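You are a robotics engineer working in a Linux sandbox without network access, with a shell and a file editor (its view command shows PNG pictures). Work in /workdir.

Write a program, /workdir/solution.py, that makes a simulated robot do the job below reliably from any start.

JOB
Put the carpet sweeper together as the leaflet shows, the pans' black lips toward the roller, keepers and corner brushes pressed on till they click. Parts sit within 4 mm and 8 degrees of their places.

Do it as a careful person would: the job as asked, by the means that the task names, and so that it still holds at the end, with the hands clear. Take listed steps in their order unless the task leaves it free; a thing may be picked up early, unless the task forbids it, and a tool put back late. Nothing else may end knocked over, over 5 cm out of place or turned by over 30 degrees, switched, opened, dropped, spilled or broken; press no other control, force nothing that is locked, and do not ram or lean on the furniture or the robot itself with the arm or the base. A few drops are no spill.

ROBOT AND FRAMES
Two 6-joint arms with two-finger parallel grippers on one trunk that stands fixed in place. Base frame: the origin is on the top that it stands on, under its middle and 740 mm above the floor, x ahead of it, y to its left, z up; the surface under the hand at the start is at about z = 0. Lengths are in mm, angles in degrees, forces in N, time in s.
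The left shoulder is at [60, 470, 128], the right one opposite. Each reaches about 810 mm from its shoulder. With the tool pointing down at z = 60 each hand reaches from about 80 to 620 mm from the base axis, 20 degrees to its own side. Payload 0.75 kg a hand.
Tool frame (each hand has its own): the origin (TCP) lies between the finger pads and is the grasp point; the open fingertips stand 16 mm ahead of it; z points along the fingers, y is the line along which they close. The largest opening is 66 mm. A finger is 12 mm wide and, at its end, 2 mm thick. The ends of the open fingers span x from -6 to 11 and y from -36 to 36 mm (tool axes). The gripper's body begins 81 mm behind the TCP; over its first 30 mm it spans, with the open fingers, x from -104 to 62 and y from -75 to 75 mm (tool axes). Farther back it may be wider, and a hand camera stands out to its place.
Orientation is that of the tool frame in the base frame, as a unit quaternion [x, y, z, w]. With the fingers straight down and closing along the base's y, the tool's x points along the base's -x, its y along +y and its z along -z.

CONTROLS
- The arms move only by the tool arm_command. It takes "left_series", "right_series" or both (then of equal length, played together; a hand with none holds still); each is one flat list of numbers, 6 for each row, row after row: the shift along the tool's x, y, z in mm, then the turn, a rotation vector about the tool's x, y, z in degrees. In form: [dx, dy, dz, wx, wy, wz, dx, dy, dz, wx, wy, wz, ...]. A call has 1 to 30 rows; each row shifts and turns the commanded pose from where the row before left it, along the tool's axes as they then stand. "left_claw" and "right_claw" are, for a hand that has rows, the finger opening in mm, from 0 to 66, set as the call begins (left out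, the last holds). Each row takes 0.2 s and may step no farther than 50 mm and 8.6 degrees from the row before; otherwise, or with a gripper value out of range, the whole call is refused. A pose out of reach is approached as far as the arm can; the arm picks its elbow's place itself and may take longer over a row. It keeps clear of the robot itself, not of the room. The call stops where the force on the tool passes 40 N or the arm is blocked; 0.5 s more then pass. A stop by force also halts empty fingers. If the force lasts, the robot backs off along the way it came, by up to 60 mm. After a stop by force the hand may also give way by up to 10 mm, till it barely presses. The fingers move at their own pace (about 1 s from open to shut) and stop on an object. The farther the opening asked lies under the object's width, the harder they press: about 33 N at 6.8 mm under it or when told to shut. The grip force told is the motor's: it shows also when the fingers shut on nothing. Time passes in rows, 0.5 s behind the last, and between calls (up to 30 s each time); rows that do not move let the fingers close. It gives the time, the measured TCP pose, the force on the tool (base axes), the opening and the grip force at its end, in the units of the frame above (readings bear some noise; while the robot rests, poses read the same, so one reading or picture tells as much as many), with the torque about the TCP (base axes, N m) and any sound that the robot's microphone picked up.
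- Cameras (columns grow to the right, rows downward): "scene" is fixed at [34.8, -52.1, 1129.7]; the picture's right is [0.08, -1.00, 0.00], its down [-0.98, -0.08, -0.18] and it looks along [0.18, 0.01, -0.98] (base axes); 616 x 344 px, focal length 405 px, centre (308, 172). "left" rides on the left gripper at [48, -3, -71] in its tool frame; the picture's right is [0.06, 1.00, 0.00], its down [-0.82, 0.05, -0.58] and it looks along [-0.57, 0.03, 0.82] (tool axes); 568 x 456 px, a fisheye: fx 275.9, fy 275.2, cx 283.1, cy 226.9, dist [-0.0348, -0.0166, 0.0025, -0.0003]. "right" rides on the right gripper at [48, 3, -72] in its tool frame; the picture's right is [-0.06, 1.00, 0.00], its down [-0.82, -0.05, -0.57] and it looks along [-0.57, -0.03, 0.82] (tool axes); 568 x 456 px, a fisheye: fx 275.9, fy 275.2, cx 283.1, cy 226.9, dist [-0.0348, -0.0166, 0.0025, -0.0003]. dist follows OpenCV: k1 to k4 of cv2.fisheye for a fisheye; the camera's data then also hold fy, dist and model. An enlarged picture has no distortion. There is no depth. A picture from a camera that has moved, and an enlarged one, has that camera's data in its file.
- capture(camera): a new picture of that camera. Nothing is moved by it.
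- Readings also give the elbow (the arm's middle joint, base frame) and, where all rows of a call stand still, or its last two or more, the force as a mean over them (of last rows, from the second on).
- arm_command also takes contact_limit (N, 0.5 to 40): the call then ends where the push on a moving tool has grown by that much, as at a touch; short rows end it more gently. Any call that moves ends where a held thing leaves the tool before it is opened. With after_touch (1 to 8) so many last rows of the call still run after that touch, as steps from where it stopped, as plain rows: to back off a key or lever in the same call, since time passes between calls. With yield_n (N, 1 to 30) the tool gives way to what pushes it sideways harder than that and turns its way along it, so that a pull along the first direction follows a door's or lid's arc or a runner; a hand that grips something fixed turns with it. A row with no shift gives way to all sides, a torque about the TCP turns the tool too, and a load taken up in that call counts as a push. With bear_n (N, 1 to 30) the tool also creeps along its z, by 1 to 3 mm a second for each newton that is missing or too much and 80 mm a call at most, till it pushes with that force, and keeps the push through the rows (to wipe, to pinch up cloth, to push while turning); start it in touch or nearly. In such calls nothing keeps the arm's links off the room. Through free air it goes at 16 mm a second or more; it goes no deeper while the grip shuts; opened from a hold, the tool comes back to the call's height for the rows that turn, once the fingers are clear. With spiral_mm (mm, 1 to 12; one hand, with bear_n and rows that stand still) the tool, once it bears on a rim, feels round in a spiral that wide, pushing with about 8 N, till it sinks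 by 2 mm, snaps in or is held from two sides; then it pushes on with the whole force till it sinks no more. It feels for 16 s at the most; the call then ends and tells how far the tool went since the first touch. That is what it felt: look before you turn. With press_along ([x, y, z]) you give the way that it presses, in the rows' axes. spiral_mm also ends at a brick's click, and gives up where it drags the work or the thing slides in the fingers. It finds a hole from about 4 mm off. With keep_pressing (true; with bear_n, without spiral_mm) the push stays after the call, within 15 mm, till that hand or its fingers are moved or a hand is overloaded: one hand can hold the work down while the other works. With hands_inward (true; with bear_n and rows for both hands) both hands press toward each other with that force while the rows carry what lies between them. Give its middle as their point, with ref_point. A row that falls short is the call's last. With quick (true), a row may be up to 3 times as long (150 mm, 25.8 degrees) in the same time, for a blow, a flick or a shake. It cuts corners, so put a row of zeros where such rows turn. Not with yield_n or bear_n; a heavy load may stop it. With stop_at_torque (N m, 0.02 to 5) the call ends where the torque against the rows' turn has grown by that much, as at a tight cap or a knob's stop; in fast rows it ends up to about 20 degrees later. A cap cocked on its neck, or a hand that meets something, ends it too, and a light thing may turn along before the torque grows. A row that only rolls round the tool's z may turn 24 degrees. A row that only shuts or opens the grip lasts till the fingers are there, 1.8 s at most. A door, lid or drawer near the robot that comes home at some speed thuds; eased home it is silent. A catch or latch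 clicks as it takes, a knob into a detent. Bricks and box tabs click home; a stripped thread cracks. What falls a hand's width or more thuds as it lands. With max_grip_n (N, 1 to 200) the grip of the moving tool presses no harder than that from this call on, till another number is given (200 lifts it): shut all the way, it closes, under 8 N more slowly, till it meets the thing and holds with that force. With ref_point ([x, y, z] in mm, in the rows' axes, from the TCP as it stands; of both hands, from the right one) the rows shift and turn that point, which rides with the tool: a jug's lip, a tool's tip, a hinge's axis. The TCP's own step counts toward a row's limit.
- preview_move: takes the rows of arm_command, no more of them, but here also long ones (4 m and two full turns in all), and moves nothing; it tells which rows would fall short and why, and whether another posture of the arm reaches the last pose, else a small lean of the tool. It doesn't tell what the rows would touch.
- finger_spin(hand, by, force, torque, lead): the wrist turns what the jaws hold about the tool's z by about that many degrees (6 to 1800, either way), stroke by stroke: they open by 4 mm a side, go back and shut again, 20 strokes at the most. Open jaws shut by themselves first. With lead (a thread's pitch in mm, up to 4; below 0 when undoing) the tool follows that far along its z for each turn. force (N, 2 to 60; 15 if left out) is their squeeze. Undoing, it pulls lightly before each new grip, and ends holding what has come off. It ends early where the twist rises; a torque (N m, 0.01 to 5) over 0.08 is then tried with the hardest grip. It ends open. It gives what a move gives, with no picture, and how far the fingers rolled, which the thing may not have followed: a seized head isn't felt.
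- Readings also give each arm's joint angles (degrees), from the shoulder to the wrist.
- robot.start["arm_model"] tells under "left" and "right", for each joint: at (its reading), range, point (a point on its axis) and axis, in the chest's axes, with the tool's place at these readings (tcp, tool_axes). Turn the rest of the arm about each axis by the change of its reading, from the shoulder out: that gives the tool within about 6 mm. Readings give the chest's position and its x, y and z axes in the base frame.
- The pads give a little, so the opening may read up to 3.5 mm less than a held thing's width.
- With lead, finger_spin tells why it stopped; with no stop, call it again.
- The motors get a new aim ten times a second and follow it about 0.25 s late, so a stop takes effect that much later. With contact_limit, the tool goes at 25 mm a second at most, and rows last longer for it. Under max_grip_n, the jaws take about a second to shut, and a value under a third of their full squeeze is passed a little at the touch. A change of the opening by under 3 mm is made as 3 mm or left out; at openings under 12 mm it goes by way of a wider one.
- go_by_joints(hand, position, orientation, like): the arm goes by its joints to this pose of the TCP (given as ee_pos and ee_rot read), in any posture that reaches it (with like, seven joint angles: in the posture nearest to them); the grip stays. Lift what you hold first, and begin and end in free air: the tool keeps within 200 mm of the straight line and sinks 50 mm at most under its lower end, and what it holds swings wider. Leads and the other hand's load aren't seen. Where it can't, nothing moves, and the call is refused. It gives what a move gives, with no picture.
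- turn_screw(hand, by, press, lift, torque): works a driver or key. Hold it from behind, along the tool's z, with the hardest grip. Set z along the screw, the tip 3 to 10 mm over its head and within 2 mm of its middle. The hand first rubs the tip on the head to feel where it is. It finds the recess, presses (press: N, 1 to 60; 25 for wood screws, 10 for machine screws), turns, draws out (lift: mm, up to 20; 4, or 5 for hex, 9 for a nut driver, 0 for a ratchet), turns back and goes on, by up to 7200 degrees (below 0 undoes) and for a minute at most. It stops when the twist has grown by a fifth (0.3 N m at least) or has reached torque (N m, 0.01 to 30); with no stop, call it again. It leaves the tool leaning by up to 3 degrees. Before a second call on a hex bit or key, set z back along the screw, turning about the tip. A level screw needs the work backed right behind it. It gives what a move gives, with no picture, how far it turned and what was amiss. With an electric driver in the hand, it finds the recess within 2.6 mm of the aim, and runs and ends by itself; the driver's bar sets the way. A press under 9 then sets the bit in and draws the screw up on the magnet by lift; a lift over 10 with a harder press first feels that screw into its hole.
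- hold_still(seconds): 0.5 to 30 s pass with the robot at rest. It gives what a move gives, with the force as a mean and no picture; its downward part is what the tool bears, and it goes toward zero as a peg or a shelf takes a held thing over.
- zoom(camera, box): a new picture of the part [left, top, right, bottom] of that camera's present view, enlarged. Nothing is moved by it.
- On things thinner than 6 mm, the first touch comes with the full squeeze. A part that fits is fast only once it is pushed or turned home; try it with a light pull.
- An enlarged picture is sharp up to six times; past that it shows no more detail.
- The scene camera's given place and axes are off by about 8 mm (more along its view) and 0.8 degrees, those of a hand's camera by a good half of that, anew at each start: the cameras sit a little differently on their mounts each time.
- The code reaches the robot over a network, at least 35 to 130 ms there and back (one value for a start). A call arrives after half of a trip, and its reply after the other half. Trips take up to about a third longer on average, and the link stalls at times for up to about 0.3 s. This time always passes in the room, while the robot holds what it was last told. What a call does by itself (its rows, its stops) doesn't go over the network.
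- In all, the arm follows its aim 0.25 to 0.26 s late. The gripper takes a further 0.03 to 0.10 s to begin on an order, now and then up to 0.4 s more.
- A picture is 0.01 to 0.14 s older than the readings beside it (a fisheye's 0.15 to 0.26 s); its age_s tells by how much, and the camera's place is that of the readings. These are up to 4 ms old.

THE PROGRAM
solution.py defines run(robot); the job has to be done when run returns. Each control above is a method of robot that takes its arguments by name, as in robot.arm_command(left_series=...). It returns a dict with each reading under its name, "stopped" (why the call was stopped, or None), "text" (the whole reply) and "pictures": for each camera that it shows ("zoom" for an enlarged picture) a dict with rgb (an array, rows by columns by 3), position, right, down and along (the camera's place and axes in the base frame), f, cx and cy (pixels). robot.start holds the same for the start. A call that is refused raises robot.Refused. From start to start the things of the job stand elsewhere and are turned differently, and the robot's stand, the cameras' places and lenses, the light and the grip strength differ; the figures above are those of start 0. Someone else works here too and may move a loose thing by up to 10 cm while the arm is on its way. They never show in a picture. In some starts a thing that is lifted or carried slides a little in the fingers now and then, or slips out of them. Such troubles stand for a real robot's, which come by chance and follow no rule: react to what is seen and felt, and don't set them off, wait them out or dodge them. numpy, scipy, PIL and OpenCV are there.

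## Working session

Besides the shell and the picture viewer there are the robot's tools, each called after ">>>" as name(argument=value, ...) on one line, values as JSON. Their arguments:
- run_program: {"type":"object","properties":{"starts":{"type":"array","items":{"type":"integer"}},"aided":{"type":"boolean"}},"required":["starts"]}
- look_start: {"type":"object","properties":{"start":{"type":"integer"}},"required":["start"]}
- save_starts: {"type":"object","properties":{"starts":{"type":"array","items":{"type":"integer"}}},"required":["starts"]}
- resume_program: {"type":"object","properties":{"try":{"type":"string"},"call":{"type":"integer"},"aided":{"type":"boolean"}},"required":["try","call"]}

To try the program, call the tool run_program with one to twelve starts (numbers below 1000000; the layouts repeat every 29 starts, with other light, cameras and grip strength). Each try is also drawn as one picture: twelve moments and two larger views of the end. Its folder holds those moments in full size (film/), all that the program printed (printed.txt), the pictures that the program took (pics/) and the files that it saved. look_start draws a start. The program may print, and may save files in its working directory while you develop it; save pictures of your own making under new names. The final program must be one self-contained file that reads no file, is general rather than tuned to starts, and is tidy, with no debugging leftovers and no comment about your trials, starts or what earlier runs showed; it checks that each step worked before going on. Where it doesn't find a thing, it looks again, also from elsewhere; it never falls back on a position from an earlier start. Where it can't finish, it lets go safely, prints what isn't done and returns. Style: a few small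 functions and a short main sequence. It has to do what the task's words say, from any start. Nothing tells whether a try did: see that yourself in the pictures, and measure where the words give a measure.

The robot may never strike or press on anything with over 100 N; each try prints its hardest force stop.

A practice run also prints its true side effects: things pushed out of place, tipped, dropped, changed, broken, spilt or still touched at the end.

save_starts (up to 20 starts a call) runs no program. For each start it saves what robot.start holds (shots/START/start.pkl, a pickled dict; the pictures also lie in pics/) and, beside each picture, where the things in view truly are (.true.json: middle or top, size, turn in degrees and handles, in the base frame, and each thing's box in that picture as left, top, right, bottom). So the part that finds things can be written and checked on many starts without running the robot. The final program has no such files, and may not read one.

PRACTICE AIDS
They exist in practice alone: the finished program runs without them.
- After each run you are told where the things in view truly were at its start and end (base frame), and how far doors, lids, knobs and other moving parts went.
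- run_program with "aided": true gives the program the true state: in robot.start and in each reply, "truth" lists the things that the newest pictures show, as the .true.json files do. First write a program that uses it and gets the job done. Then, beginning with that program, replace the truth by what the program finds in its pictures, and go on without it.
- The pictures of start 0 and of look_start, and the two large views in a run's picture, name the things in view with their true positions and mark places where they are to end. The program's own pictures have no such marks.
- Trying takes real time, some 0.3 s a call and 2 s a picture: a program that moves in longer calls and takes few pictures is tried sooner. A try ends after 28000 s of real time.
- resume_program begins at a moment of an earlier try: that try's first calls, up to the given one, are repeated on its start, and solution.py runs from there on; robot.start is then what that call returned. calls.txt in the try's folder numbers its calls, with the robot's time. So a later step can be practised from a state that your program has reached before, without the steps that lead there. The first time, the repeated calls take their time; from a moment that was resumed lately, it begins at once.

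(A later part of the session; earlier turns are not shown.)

```bash
cd /workdir; ls; ls dev; wc -l dev/p[0-9]_*.py; cat solution.py; cat dev/build.sh
```

```text
dev
out
pics
runs
shots
solution.py
start0
__pycache__
aid.py
base0.py
build.sh
col.py
ed.py
exp.py
fits.py
hooks.py
kin0.py
lay.py
lib.py
m_f.py
m_h.py
m_h2.py
m_h3.py
m_p.py
m_q.py
meas.py
mont.py
old
p1_geom.py
p2_shapes.py
p3_vision.py
p4_kin.py
p5_arm.py
p6_cal.py
p7_find.py
p8_plan.py
p9_job.py
rect0.py
refit.py
st.py
sv.py
t1.py
t10.py
t11.py
t12.py
t13.py
t14.py
t15.py
t16.py
t17.py
t18.py
t19.py
t2.py
t20.py
t21.py
t22.py
t23.py
t24.py
t25.py
t26.py
t27.py
t28.py
t29.py
t3.py
t4.py
t5.py
t6.py
t7.py
t8.py
t9.py
tr.py
viz.py
  145 dev/p1_geom.py
  138 dev/p2_shapes.py
  251 dev/p3_vision.py
   73 dev/p4_kin.py
  169 dev/p5_arm.py
   80 dev/p6_cal.py
  114 dev/p7_find.py
   94 dev/p8_plan.py
  406 dev/p9_job.py
 1470 total
import sys; sys.path.insert(0,'/workdir/dev')
import hooks,lib,aid,traceback
from lib import *
lib.DEBUG=1; lib.checkpoint=hooks.checkpoint
def run(robot):
    robot=hooks.install(lib,robot); sys.stdout=open('out.txt','w',1)
    try:
        bench=Bench(robot); calibrate(bench); hooks.LOG['survey']=robot.n; views=bench.survey()
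        hooks.checkpoint(bench)
    except Exception: traceback.print_exc(file=sys.stdout)
    hooks.save(H=bench.housing,arms={h:(a.offsets,a.mount,a.camera) for h,a in bench.arms.items()}); sys.stdout=sys.__stdout__
#!/bin/bash
cd /workdir/dev; cat p[0-9]_*.py > lib.py
```

```bash
cd /workdir/dev; cat p1_*.py p2_*.py
```

```text
import collections
import contextlib
import copy
import dataclasses
import functools
import itertools

import cv2
import numpy as np
from scipy import ndimage
from scipy.optimize import least_squares
from scipy.spatial import ConvexHull
from scipy.spatial.transform import Rotation

RNG = np.random.default_rng(0)
UP = np.array([0.0, 0.0, 1.0])


# ---------------------------------------------------------------- poses (4 x 4; mm, degrees)

def frame(p=(0, 0, 0), R=None):
    T = np.eye(4)
    T[:3, 3] = p
    if R is not None:
        T[:3, :3] = R
    return T


def turn(x=0.0, y=0.0, z=0.0):
    return frame(R=Rotation.from_rotvec([x, y, z], degrees=True).as_matrix())


def shift(x=0.0, y=0.0, z=0.0):
    return frame((x, y, z))


def step(v):
    """The pose change made of a shift and a rotation vector."""
    return shift(*v[:3]) @ turn(*v[3:])


def unstep(T):
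    return np.r_[T[:3, 3], Rotation.from_matrix(T[:3, :3]).as_rotvec(degrees=True)]


def inv(T):
    return frame(-T[:3, :3].T @ T[:3, 3], T[:3, :3].T)


def apply(T, points):
    return np.asarray(points, float) @ T[:3, :3].T + T[:3, 3]


def norm(v):
    return np.linalg.norm(v, axis=-1)


def unit(v):
    return v / np.maximum(norm(v), 1e-9)[..., None]


def heading(v):
    return np.degrees(np.arctan2(v[1], v[0]))


def wrap(angle, period=360.0):
    return (angle + period / 2) % period - period / 2


# ---------------------------------------------------------------- shapes made of convex solids

def box(xs, ys, zs):
    return np.array(list(itertools.product(xs, ys, zs)), float)


def rod(axis, profile, sides=24):
    """A solid of revolution; the profile lists (place along the axis, radius)."""
    angles = np.arange(sides) * 2 * np.pi / sides
    points = [(r * np.cos(a), r * np.sin(a), h) for h, r in profile for a in angles]
    return np.roll(points, axis + 1, axis=1)


def mirrored(*solids):
    """Each solid in all four quadrants (once where it is symmetric itself)."""
    found = {}
    for points, sx, sy in itertools.product(solids, (1, -1), (1, -1)):
        twin = points * [sx, sy, 1]
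        found[frozenset(map(tuple, twin.round(3)))] = twin
    return list(found.values())


class Shape:
    """Solids by colour, with points along their edges to be matched in pictures.

    An edge point has its place p, its direction t and the normals a and b of the faces that meet there."""

    def __init__(self, spacing=3.0, marks=(), **solids):
        planes, edges, self.solids = [], [], []
        self.paints = np.array([colour for colour, group in solids.items() for _ in group])
        for colour, group in solids.items():
            for points in group:
                hull = ConvexHull(points)
                planes.append(np.unique(hull.equations.round(5), axis=0))
                edges += [(*e, colour, False) for e in self.edges_of(hull, spacing)]
                self.solids.append(points)
        edges += [(p, np.cross(UP, dark), UP, unit(UP + 0.6 * dark), colour, True) for p, dark in marks]
        self.planes = np.vstack(planes)
        self.first = np.cumsum([0] + [len(p) for p in planes[:-1]])
        self.edges = p, _, a, b, _, marked = list(map(np.array, zip(*edges)))
        inward_a, inward_b = unit(a * (a * b).sum(1)[:, None] - b), unit(b * (a * b).sum(1)[:, None] - a)
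        self.keep(marked | ~self.contains(p + 0.1 * a + 0.3 * inward_a) & ~self.contains(p + 0.1 * b + 0.3 * inward_b))

    def keep(self, which):
        self.edges = self.p, self.t, self.a, self.b, self.colour, self.marked = [v[which] for v in self.edges]
        self.sharp = (self.a * self.b).sum(1) < 0.9

    @staticmethod
    def edges_of(hull, spacing):
        for i, j in zip(np.repeat(np.arange(len(hull.simplices)), 3), hull.neighbors.ravel()):
            a, b = hull.equations[i, :3], hull.equations[j, :3]
            if i < j and a @ b < 0.9999:
                p, q = hull.points[np.intersect1d(hull.simplices[i], hull.simplices[j])]
                n = max(1, int(norm(q - p) / spacing))
                for f in (np.arange(n) + 0.5) / n:
                    yield p + f * (q - p), unit(q - p), a, b

    def distance(self, points):
        """Roughly how far points lie outside the shape (below 0 inside)."""
        height = points @ self.planes[:, :3].T + self.planes[:, 3]
        return np.maximum.reduceat(height, self.first, axis=1).min(1)

    def contains(self, points):
        return self.distance(points) < 0

    def hides(self, points, eye, margin=0.0, colours=None):
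        """Whether the shape (or what it has of each point's colour) stands between the eye and the points."""
        h0 = (points + 0.6 * unit(eye - points)) @ self.planes[:, :3].T + self.planes[:, 3] - margin
        h1 = self.planes[:, :3] @ eye + self.planes[:, 3] - margin
        slope = h1 - h0
        slope[np.abs(slope) < 1e-9] = 1e-9
        cross = -h0 / slope
        enter = np.maximum.reduceat(np.where(slope < 0, cross, 0), self.first, axis=1)
        leave = np.minimum.reduceat(np.where(slope > 0, cross, 1), self.first, axis=1)
        crossed = np.maximum(enter, 0) < np.minimum(leave, 1)
        return (crossed if colours is None else crossed & (colours[:, None] == self.paints)).any(1)


# ---------------------------------------------------------------- the things (z up; origin: see each)

def tooth(x0, x1, ys, z0, bevel0=1.4, bevel1=1.4):
    """A piece of the housing's wall between two slots with bevelled mouths."""
    return np.vstack([box((x0, x1), ys, (z0, 41.4)), box((x0 + bevel0, x1 - bevel1), ys, (44,))])


def make_housing():
    """Origin on the table under its middle; x along the rails, y along the roller."""
    rail, wall = (84, 96), (126, 130)
    return Shape(4.0, red=mirrored(
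        box((-110, 110), (-130, 130), (0, 4)), box((105.5, 110), (-126, 126), (4, 43.6)),
        box((-110, 110), wall, (4, 33)), tooth(-48.4, 48.4, wall, 33), tooth(55.6, 110, wall, 33, bevel1=0),
        box((-105.5, 105.5), rail, (4, 25.6)), box((-27, 27), rail, (25.6, 34.8)), box((33, 105.5), rail, (25.6, 33)),
        tooth(3.6, 27, rail, 34.8), tooth(33, 48.4, rail, 33), tooth(55.6, 76.8, rail, 33),
        tooth(83.4, 105.5, rail, 33, bevel1=0),
        box((76.8, 83.4), (84, 86.6), (33, 42.2)), box((76.8, 83.4), (93.5, 96), (33, 42.2)),
        box((82.5, 105.5), (96, 126), (4, 37.1)), rod(2, [(37.1, 3.5), (45.9, 3.5), (47.3, 2.3)], 8) + [92.5, 111, 0]),
        rubber=mirrored(box((110, 114), (-120, 120), (8, 20))))


HOUSING = make_housing()

# The robot's mast and the feet of its arms.
FIXTURES = [rod(2, [(0, radius), (height, radius)]) + [x, y, 0] for x, y, radius, height in (
    (0, 0, 54, 60), (0, 0, 30, 900), *((60, y, *size) for y in (470, -470) for size in ((112, 90), (102, 135), (55, 190))))]

# In the tool's axes, with the gripper shut: the end of one finger, all of it, and the body with its camera.
FINGER_END = np.vstack([box((-1.7, 8.6), (0.1, 0.2), (16,)), box((-13.9, 16), (3.2, 15), (-20,))])
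FINGER = Shape(6.0, dark=[np.vstack([FINGER_END, box((-26, 33), (4, 29), (-55,))])])
BODY = Shape(30.0, dark=[box((-22, 27), (-80, 80), (-107, -76)), box((38, 66), (-14, 14), (-100, -71)),
                         box((-120, -60), (-30, 30), (-150, -100))])
FINGERTIPS = np.array([3.5, 0, 16])
MIRROR = np.diag([1.0, -1.0, 1.0, 1.0])
OPEN = 66.0


@functools.cache
def hand_points(opening):
    finger = np.vstack([FINGER.p, FINGER_END]) + [0, opening / 2, 0]
    return np.vstack([finger, finger * [1, -1, 1], BODY.p, *BODY.solids])


Grip = collections.namedtuple("Grip", "tool width cost roll", defaults=(0, 0))


def at_tips(change):
    """A change of the tool's pose about its fingertips."""
    return shift(*FINGERTIPS) @ change @ shift(*-FINGERTIPS)


def grips(base, width, leans, sink=0.0, slides=(0,), rolls=(0,), cost=0.0):
    """Ways to hold a part with the fingertips at the origin of a pose, closing along its y and coming down its z.

    The hand may face either way, slide towards its camera, lean about the line of its jaws (then it stays higher
    by up to `sink`) and be rolled, so that the part has to turn as the fingers close."""
    return [Grip(base @ turn(z=yaw) @ turn(y=180) @ shift(slide, 0, -sink * abs(np.sin(np.radians(lean))))
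                 @ turn(y=lean) @ turn(x=roll) @ shift(*-FINGERTIPS), width, cost, roll)
            for yaw in (0, 180) for slide in slides for lean in leans for roll in rolls]


@dataclasses.dataclass(eq=False)
class Kind:
    """A kind of part. Its origin is its middle, its long side lies along y, and z is up when it is fitted."""
    name: str
    shape: Shape
    colour: str  # the colour of the patch that it makes from above
    level: float  # the height of that patch
    long: bool
    seats: list  # where it belongs, in the housing's axes
    depth: float  # how far above its seat it first meets the housing
    grips: list
    rests: list  # how it may stand or lie
    round_about: int = None  # the axis about which it is round
    reversible: bool = True  # whether a half turn about z leaves it the same
    stands: bool = True  # whether it stays upright on a table
    stud: tuple = None  # where to press on it to make it click

    def __post_init__(self):
        self.turns = np.array([turn(z=a) for a in (0, 180)[:1 + self.reversible]])
        self.coloured = list(itertools.compress(self.shape.solids, self.shape.paints == self.colour))
        self.free = np.ones(3)
        if self.round_about:
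            self.free[self.round_about] = 0.02
            spins = [turn(*a * np.eye(3)[self.round_about]) for a in range(0, 360, 15)]
            self.turns = np.array([a @ b for a in self.turns for b in spins])
        self.rests = [shift(z=-apply(r, np.vstack(self.shape.solids))[:, 2].min()) @ r for r in self.rests]

    def spread(self, pose, moves, turns):
        """How far a pose may be off, put from the axes in which the pose is given into the part's own."""
        share = pose[:3, :3] ** 2
        return np.r_[moves @ share, turns @ share * self.free]


ACROSS, LEANS = turn(z=90), range(-50, 51, 10)
UPRIGHT, ON_SIDES, CORNERS = [np.eye(4)], [turn(y=90)], list(itertools.product((1, -1), (-1, 1)))
# The rings of tufts on a corner brush: points on their rims, each with the way to the dark gap beside it.
TUFTS = [(11.5 * UP + (2.68 * ring + 0.72 * way) * out, way * out) for ring, way in (
    (1, 1), (2, -1), (2, 1), (3, -1), (3, 1), (4, -1)) for out in rod(2, [(0, 1)], 7 * ring)]

ROLLER = Kind(
    "roller", Shape(steel=[rod(1, [(-82, 9.5), (82, 9.5)]), rod(1, [(-95, 3), (95, 3)], 12)],
                    bristles=[rod(1, [(-77.5, 20.7), (77.5, 20.7)])]),
    "bristles", 32, True, [shift(z=37.8)], 9.2, grips(shift(z=-9) @ ACROSS, 42, LEANS, 5, slides=(28,)), UPRIGHT, round_about=1)
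COMB = Kind(
    "comb", Shape(yellow=[box((-2.5, 2.5), (-95, 95), (-7.7, 9.2)), box((-2.5, 2.5), (-15, 15), (9.2, 24.5)),
                          box((-1.75, 1.75), (-80, 80), (-24.5, -7.7))]),
    "yellow", 35, True, [shift(x, 0, 35.2) for x in (30, -30)], 16.5,
    grips(shift(z=12.5) @ ACROSS, 5, LEANS, 5) + grips(shift(z=15), 30, (-45, 45), 5, cost=4), UPRIGHT + ON_SIDES, stands=False)
PAN = Kind(
    "pan", Shape(white=[box((-31, 31), (-82.5, 82.5), (8.5, 11.5)), box((-3.8, 3.8), (-24.5, 24.5), (11.5, 26)),
                        box((28, 31), (-82.5, 82.5), (-26, 8.5)), box((-31, 28), (79, 82.5), (-25, 8.5)),
                        box((-31, 28), (-82.5, -79), (-25, 8.5))],
                 dark=[box((-29.7, -20), (-80, 80), (11.5, 11.9))]),
    "white", 40, True, [turn(z=a) @ shift(73, 0, 30) for a in (0, 180)], 40, grips(shift(z=15) @ ACROSS, 7.6, LEANS, 5),
    UPRIGHT, reversible=False)
BRUSH = Kind(
    "corner brush", Shape(1.5, TUFTS, olive=[rod(2, [(-11.5, 11), (2.5, 11)]), rod(2, [(2.5, 10), (11.5, 11.2)])]),
    "olive", 18, False, [shift(92.5 * x, 111 * y, 49.2) for x, y in CORNERS], 11, grips(shift(z=-0.5), 22, LEANS, 5),
    UPRIGHT + [turn(x=90)], round_about=2, reversible=False,
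    stud=(0, 0, 11.5))
WHEEL = Kind(
    "wheel", Shape(2.0, dark=[rod(1, [(-7, 23.5), (-5.5, 25), (5.5, 25), (7, 23.5)])],
                   white=[rod(1, [(-7.5, 17), (7.5, 17)]), rod(1, [(-13.5, 5), (-11.5, 7), (11.5, 7), (13.5, 5)], 12)],
                   steel=[rod(1, [(-21, 3), (21, 3)], 12)]),
    "dark", 36, False, [shift(52 * x, 111 * y, 36) for x, y in CORNERS], 15,
    grips(shift(z=13), 14, (0,)) + grips(shift(z=-4) @ ACROSS, 50, LEANS, 5, cost=3),
    UPRIGHT + [turn(x=56)], round_about=1)
KEEPER = Kind(
    "keeper", Shape(blue=[box((-6, 6), (-88, 88), (-2.1, 2.8)), box((-5.75, 5.75), (-16, 16), (2.8, 11.5))]
                    + mirrored(rod(2, [(-11.5, 2.9), (-2.1, 2.9)], 12) + [0, 80, 0])),
    "blue", 14, True, [shift(0, y, 47.3) @ turn(z=90) for y in (90, -90)], 9.4,
    grips(shift(z=4) @ ACROSS, 11.5, LEANS, 5) + grips(shift(z=4.5), 32, (-90, -45, 45, 90), 5, cost=2)
    + grips(shift(-3, 0, 0.3) @ turn(y=90) @ ACROSS, 5, (0,), slides=(30,), rolls=(-18, 0, 18), cost=3),
    UPRIGHT + ON_SIDES, stud=(0, 0, 11.5))
KINDS = [ROLLER, COMB, PAN, BRUSH, WHEEL, KEEPER]  # in the leaflet's order
```

```bash
cd /workdir/dev; cat p3_*.py p4_*.py
```

```text
# ---------------------------------------------------------------- pictures

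WOOD = np.array([0.14, -0.23])  # log red / green and log blue / green of the table top


def ramp(x, low, high):
    return np.clip((x - low) / (high - low), 0, 1)


class Picture:
    """Maps of how much each pixel has of a colour; the table's wood tells the colour cast."""

    def __init__(self, rgb):
        self.smooth = cv2.GaussianBlur(rgb.astype(np.float32), (0, 0), 0.8)
        log = np.log(self.smooth + 4)
        a, b, self.light = log[..., 0] - log[..., 1], log[..., 2] - log[..., 1], log[..., 1]
        wood = (self.light > 4.6) & (self.smooth.max(2) < 250) & (a > 0) & (a < 0.3) & (b < -0.12) & (b > -0.45)
        self.a, self.b, self.cast, self.maps, self.wood_share = a, b, np.zeros(2), {}, wood.mean()
        if wood.any():
            self.balance(np.array([np.median(a[wood]), np.median(b[wood])]) - WOOD)

    def balance(self, cast):
        self.a += self.cast[0] - cast[0]
        self.b += self.cast[1] - cast[1]
        self.cast = cast

    def colour(self, name):
        if name not in self.maps:
            self.maps[name] = self.colour_map(name).astype(np.float32)
        return self.maps[name]

    def colour_map(self, name):
        a, b, light = self.a, self.b, self.light
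        if name == "red":
            return ramp(a + 0.6 * b, 0.08, 0.3)
        if name == "yellow":
            return ramp(-b - 0.8 * a, 0.2, 0.4) * ramp(light, 4.0, 4.5) * ramp(a, -0.15, -0.05)
        if name == "blue":
            return ramp(b - a, 0.3, 0.6)
        if name == "olive":
            return ramp(-b - 1.5 * a, 0.08, 0.19) * ramp(-b, 0, 0.1)
        if name == "white":
            return ramp(light, 4.6, 5.5) * ramp(np.hypot(a, b), 0.2, 0.1)
        if name == "wood":
            return ramp(np.hypot(a - WOOD[0], b - WOOD[1]), 0.16, 0.08) * ramp(light, 4.2, 4.6)
        if name == "bristles":
            return cv2.morphologyEx(self.colour("dark"), cv2.MORPH_CLOSE, np.ones((7, 7)))
        return ramp(light, 5.0, 3.9) * ramp(a, 0.5, 0.25)


class View(Picture):
    """A picture with its camera; `hidden` lists what is known to stand in the way."""

    def __init__(self, picture):
        super().__init__(picture["rgb"])
        self.rgb, self.tone, self.hidden = picture["rgb"], self.smooth + 25, []
        self.size = np.array(self.rgb.shape[1::-1])
        self.f = np.array([picture["f"], picture.get("fy", picture["f"])])
        self.centre = np.array([picture["cx"], picture["cy"]]) - 0.5
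        self.dist = picture.get("dist")
        u, _, v = np.linalg.svd(np.array([picture["right"], picture["down"], picture["along"]]).T)
        self.pose = frame(picture["position"], u @ v)

    def moved(self, change):
        view = copy.copy(self)
        view.pose, view.hidden = change @ self.pose, [(shape, change @ at, margin) for shape, at, margin in self.hidden]
        return view

    def project(self, points):
        """Pixels of points given in the camera's own axes."""
        if self.dist is None:
            return points[:, :2] / np.maximum(points[:, 2:], 1) * self.f + self.centre
        r = np.maximum(norm(points[:, :2]), 1e-9)
        angle = np.arctan2(r, points[:, 2])
        bent = np.minimum(angle, 1.4)
        radius = angle * np.polyval([*self.dist[::-1], 1], bent ** 2)
        return points[:, :2] * (radius / r)[:, None] * self.f + self.centre

    def pixels(self, points):
        return self.project(apply(inv(self.pose), points))

    def rays(self, pixels):
        """Directions in the base frame in which pixels look."""
        xy = (np.asarray(pixels, float) - self.centre) / self.f
        if self.dist is None:
            return unit(np.c_[xy, np.ones(len(xy))]) @ self.pose[:3, :3].T
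        angle = radius = norm(xy)
        for _ in range(6):
            angle = radius / np.polyval([*self.dist[::-1], 1], np.minimum(angle, 1.4) ** 2)
        return np.c_[unit(xy) * np.sin(angle)[:, None], np.cos(angle)] @ self.pose[:3, :3].T

    def on_level(self, pixels, z):
        rays, eye = self.rays(pixels), self.pose[:3, 3]
        return eye + rays * ((z - eye[2]) / np.minimum(rays[:, 2], -1e-3))[:, None]

    def shows(self, pixels, border=4):
        inside = ((pixels > border) & (pixels < self.size - 1 - border)).all(1)
        return inside if self.dist is None else inside & (norm(pixels - self.centre) < 280 - border)


def sample(image, pixels):
    pixels = pixels.astype(np.float32)
    return cv2.remap(image, pixels[..., 0], pixels[..., 1], cv2.INTER_LINEAR, borderMode=cv2.BORDER_REPLICATE)


# ---------------------------------------------------------------- fitting a shape to pictures

class Edges:
    """Those edge points of a shape at a pose that a view shows, and how they move with the pose."""

    def __init__(self, shape, pose, view, others):
        self.view = view
        eye = apply(inv(pose), view.pose[:3, 3])
        sight = unit(eye - shape.p)
        face_a, face_b = (sight * shape.a).sum(1), (sight * shape.b).sum(1)
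        keep = np.where(shape.sharp, np.maximum(face_a, face_b) > 0.08, face_a * face_b < 0)
        keep &= view.shows(view.pixels(apply(pose, shape.p))) & ~(shape.marked & (norm(eye) > 235))
        i = np.flatnonzero(keep)
        i = i[::len(i) // 900 + 1]
        i = i[~shape.hides(shape.p[i], eye)]
        for other, at, margin in others + view.hidden:
            i = i[~other.hides(apply(inv(at) @ pose, shape.p[i]), apply(inv(at), view.pose[:3, 3]), margin)]
        self.points, self.colour = shape.p[i], shape.colour[i]
        self.crease = np.minimum(face_a[i], face_b[i]) > 0.08
        up = pose[2, :3]
        a_leads = np.where(self.crease, (shape.a[i] - shape.b[i]) @ up > 0, face_a[i] > face_b[i])[:, None]
        main, second = np.where(a_leads, shape.a[i], shape.b[i]), np.where(a_leads, shape.b[i], shape.a[i])
        self.lit = self.crease & ((main - second) @ up > 0.45) | shape.marked[i]
        outward = unit(np.cross(shape.t[i], sight[i]))
        along_main = main * (main * second).sum(1)[:, None] - second
        outward *= -np.sign((outward * along_main).sum(1))[:, None]
        self.outline = ~shape.hides(self.points + 1.5 * outward - 400 * sight[i], eye, colours=self.colour)
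        self.fuzz = np.where(self.colour == "bristles", 4, 1)
        self.trust = min(1, 100 / max(len(i), 1)) / self.fuzz ** 2
        self.move(pose)
        along = unit(view.pixels(apply(pose, self.points + 0.1 * shape.t[i])) - self.px)
        self.normal = along[:, ::-1] * [1, -1]
        out = view.pixels(apply(pose, self.points + 0.1 * outward)) - self.px
        self.normal *= np.sign((self.normal * out).sum(1))[:, None]

    def move(self, pose):
        to_camera = inv(self.view.pose) @ pose
        self.px = self.view.project(apply(to_camera, self.points))
        moved = [self.view.project(apply(to_camera @ nudge, self.points)) for nudge in NUDGES]
        self.flow = (np.stack(moved, -1) - self.px[..., None]) / 0.01

    def across(self):
        return np.einsum("nk,nkj->nj", self.normal, self.flow)

    def outline_score(self, changes, blur):
        """For each change of pose, how well the shape's colours end along its outline."""
        total = np.zeros(len(changes))
        chosen = np.flatnonzero(self.outline)
        chosen = chosen[::len(chosen) // 150 + 1]
        for name in set(self.colour[chosen]) - {"rubber", "steel"}:
            i = chosen[self.colour[chosen] == name]
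            key = name, blur
            if key not in self.view.maps:
                self.view.maps[key] = cv2.GaussianBlur(self.view.colour(name), (0, 0), blur)
            px = self.px[i] + np.einsum("nkj,mj->mnk", self.flow[i], changes, optimize=True)
            gap = self.normal[i] * blur
            total += (sample(self.view.maps[key], px - gap) - sample(self.view.maps[key], px + gap)).sum(1)
        return total / max(len(chosen), 1)

    def find_steps(self, reach):
        """Along each normal: where the picture changes as that edge would make it, and how clearly."""
        self.offsets = np.arange(-reach - 2, reach + 2.1, 0.5)
        line = self.px[:, None] + self.normal[:, None] * self.offsets[:, None]
        side = self.normal[:, None, ::-1] * [1.5, -1.5]
        tone = sum(sample(self.view.tone, line + k * side) for k in (-1, 0, 1)) / 3
        change = np.gradient(tone, axis=1) * 2
        rise, steep = norm(change), norm(change / tone)
        member = np.ones_like(steep)
        for name in set(self.colour) - {"rubber", "steel"}:
            member[self.colour == name] = sample(self.view.colour(name), line[self.colour == name])
        inner, outer = np.roll(member, 3, 1), np.roll(member, -3, 1)
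        weight = steep / (steep + 0.06) * ramp(steep, 0.015, 0.035) * (0.3 + 0.7 * ramp(inner, 0, 0.6))
        weight *= np.where(self.outline[:, None] & (inner < outer - 0.05), 0.2, 1)
        weight *= np.where(self.lit[:, None] & (change.sum(2) > 0), 0.3, 1)
        before, after = np.roll(rise, 1, 1), np.roll(rise, -1, 1)
        self.weight = weight * (rise >= before) * (rise > after) * (np.abs(self.offsets) <= reach)
        self.place = self.offsets + 0.25 * (before - after) / np.minimum(before - 2 * rise + after, -1e-6)

    def step_score(self, changes, blur):
        near = np.exp(-0.5 * ((self.offsets[:, None] - self.offsets) / blur) ** 2).astype(np.float32)
        i = np.arange(len(self.px))[::len(self.px) // 300 + 1]
        table = (self.weight[i, None, :] * near).max(2) / self.fuzz[i, None] ** 2
        index = np.rint((changes @ self.across()[i].T - self.offsets[0]) * 2).astype(int)
        return table[np.arange(len(i)), index.clip(0, len(self.offsets) - 1)].mean(1)

    def nearest_steps(self, change, width):
        miss = (self.place - (self.across() @ change)[:, None]) / self.fuzz[:, None]
        weight = self.weight * np.exp(-0.5 * (miss / width) ** 2)
        rows, best = np.arange(len(miss)), weight.argmax(1)
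        return self.place[rows, best], weight[rows, best]


BIAS = 0.5
NUDGES = [step(0.01 * v) for v in np.eye(6)]


def search(score, edge_sets, mean, spread, prior, blurs):
    """Narrows a cloud of pose changes down on the best score; the picture is blurred to match the cloud."""
    across = np.vstack([e.across() for e in edge_sets])
    cov = np.diag(spread ** 2)
    for _ in range(8):
        cloud = RNG.multivariate_normal(mean, cov, 500, method="eigh")
        width = np.sqrt(np.median(np.einsum("ni,ij,nj->n", across, cov, across)))
        blur = min(blurs, key=lambda b: abs(np.log(2.5 * b / max(width, 0.1))))
        value = sum(score(e, cloud, blur) for e in edge_sets) - 0.004 * (((cloud - prior[0]) / prior[1]) ** 2).sum(1)
        best = cloud[np.argsort(-value)[:40]]
        mean, cov = best.mean(0), 0.85 * np.cov(best.T) + 0.15 * cov
    return mean


def fit(shape, guess, spread, views, others=(), rough=True):
    """The pose near the guess at which the shape matches the views, and the share of its edges that are found.

    The spread tells how far the guess may be off, along and about the shape's axes."""
    spread, others, pose = np.asarray(spread, float), list(others), guess

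    def look():
        return [e for e in (Edges(shape, pose, view, others) for view in views) if len(e.px) >= 8]

    for scale in (1.0, 0.4) if rough else ():
        sets = [e for e in look() if e.outline.sum() >= 8]
        if sets:
            prior = unstep(inv(pose) @ guess), spread
            pose = pose @ step(search(Edges.outline_score, sets, np.zeros(6), scale * spread, prior, (1.5, 3, 6, 12)))
    for reach in (7, 3):
        sets = look()
        if not sets:
            return guess, 0.0
        for e in sets:
            e.find_steps(reach)
        back, change = unstep(inv(pose) @ guess), np.zeros(6)
        across = np.vstack([e.across() for e in sets])
        if reach > 3:
            cloud = np.minimum(spread, 2.5 / np.sqrt((across ** 2).mean(0) + 1e-9))
            change = search(Edges.step_score, sets, change, cloud, (back, spread), (0.7, 1.2, 2))
        # Glare and blur make a thing look fatter or thinner; that is solved for as well, lest it pass for distance.
        across = np.c_[across, np.concatenate([e.outline * e.fuzz for e in sets])]
        trust, firmness = np.concatenate([e.trust for e in sets]), np.r_[spread, BIAS] ** -2
        for width in (1.5, 1.2, 1.0, 0.8, 0.8):
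            place, weight = map(np.concatenate, zip(*[e.nearest_steps(change, width) for e in sets]))
            weighted = across.T * weight * trust
            change = np.linalg.solve(weighted @ across + np.diag(firmness), weighted @ place + np.r_[back, 0] * firmness)[:6]
        pose = pose @ step(change)
    return pose, float((weight > 0.15).sum() / max(len(weight), 20))


# ---------------------------------------------------------------- the arms' geometry

SIDE = {"left": 1, "right": -1}
UPPER, FORE, HAND = np.array([59.5, 0, 300.0]), 300.0, 199.7
LIMITS = np.array([[-170, -100, 22, -170, 12, -170], [170, 68, 174, 170, 122, 170]])
STIFFNESS = np.array([4.8, 4.8, 4.0, 1.2, 1.2, 1.2])  # N m per degree that a joint is held back


def shoulder(side):
    return np.array([60.0, 470.0 * SIDE[side], 128.0])


def links(side, q):
    """The frames behind each of the six joints; the last one is the tool's."""
    T, frames = frame(shoulder(side)), []
    for move in (turn(z=q[0]), turn(y=q[1]), frame(UPPER) @ turn(y=q[2]), shift(z=FORE) @ turn(z=q[3]),
                 turn(y=q[4]), turn(z=q[5]) @ shift(z=HAND)):
        T = T @ move
        frames.append(T)
    return frames


def forward(side, q):
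    return links(side, q)[-1]


def wrist_from_shoulder(side, tools):
    return tools[..., :3, 3] - HAND * tools[..., :3, 2] - shoulder(side)


def joints_for(side, tools):
    """The joint angles (elbow up) for tool poses; the arm is stretched if a pose lies too far out."""
    x, y, z = np.moveaxis(wrist_from_shoulder(side, tools), -1, 0)
    out, upper, crank = np.hypot(x, y), norm(UPPER), np.arctan2(UPPER[0], UPPER[2])
    bend = np.arccos(np.clip((out ** 2 + z ** 2 - upper ** 2 - FORE ** 2) / (2 * upper * FORE), -1, 1))
    slope = np.arctan2(out, z) - np.arctan2(FORE * np.sin(bend), upper + FORE * np.cos(bend)) + bend
    swing = np.arctan2(y, x)
    along = np.stack([np.cos(swing) * np.sin(slope), np.sin(swing) * np.sin(slope), np.cos(slope)], -1)
    across = np.stack([-np.sin(swing), np.cos(swing), 0 * swing], -1)
    R = np.stack([np.cross(across, along), across, along], -2) @ tools[..., :3, :3]
    return np.degrees(np.stack([swing, slope - bend - crank, bend + crank, np.arctan2(R[..., 1, 2], R[..., 0, 2]),
                                np.arccos(R[..., 2, 2].clip(-1, 1)), np.arctan2(R[..., 2, 1], -R[..., 2, 0])], -1))


def strain(side, tools):
    """How ill an arm is suited to work at tool poses: 0 is easy, 100 and more is out of the question."""
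    q = joints_for(side, tools)
    reach = norm(wrist_from_shoulder(side, tools) + 40 * UP)
    elbow = UPPER[0] * np.cos(np.radians(q[..., 1])) + UPPER[2] * np.sin(np.radians(q[..., 1]))
    overhang = np.maximum(elbow * np.sin(np.radians(q[..., 0])) * SIDE[side], -elbow / 2) * (elbow < 0)
    room = np.minimum(q - LIMITS[0], LIMITS[1] - q).min(-1)
    return (3 * ramp(reach, 520, 590) ** 2 + ramp(room, 20, 5) + ramp(overhang, 0, 50)
            + 100 * ((reach > 590) | (room < 5) | (overhang > 50)))


def within_reach(side, tool, reach=580):
    """The pose, drawn back towards the shoulder as far as the arm needs it."""
    while norm(wrist := wrist_from_shoulder(side, tool)) > reach:
        tool = shift(*-3 * unit(wrist[:2])) @ tool
    return tool


def downward(p, yaw=0.0, pitch=0.0, roll=0.0):
    """A tool pose with the fingers down; at yaw 0 the camera is on the robot's side of them."""
    return frame(p) @ turn(z=yaw) @ turn(y=180) @ turn(y=pitch) @ turn(x=roll)


def facing(side, target, depth, lean=0.0, sway=0.0, spin=0.0):
    """A tool pose from which the hand's camera sees a point."""
    pose = frame(target) @ turn(z=heading(target - shoulder(side))) @ turn(y=180 - lean) @ turn(x=sway) @ turn(z=spin)
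    return within_reach(side, pose @ shift(-15, 0, -depth), 560)
```

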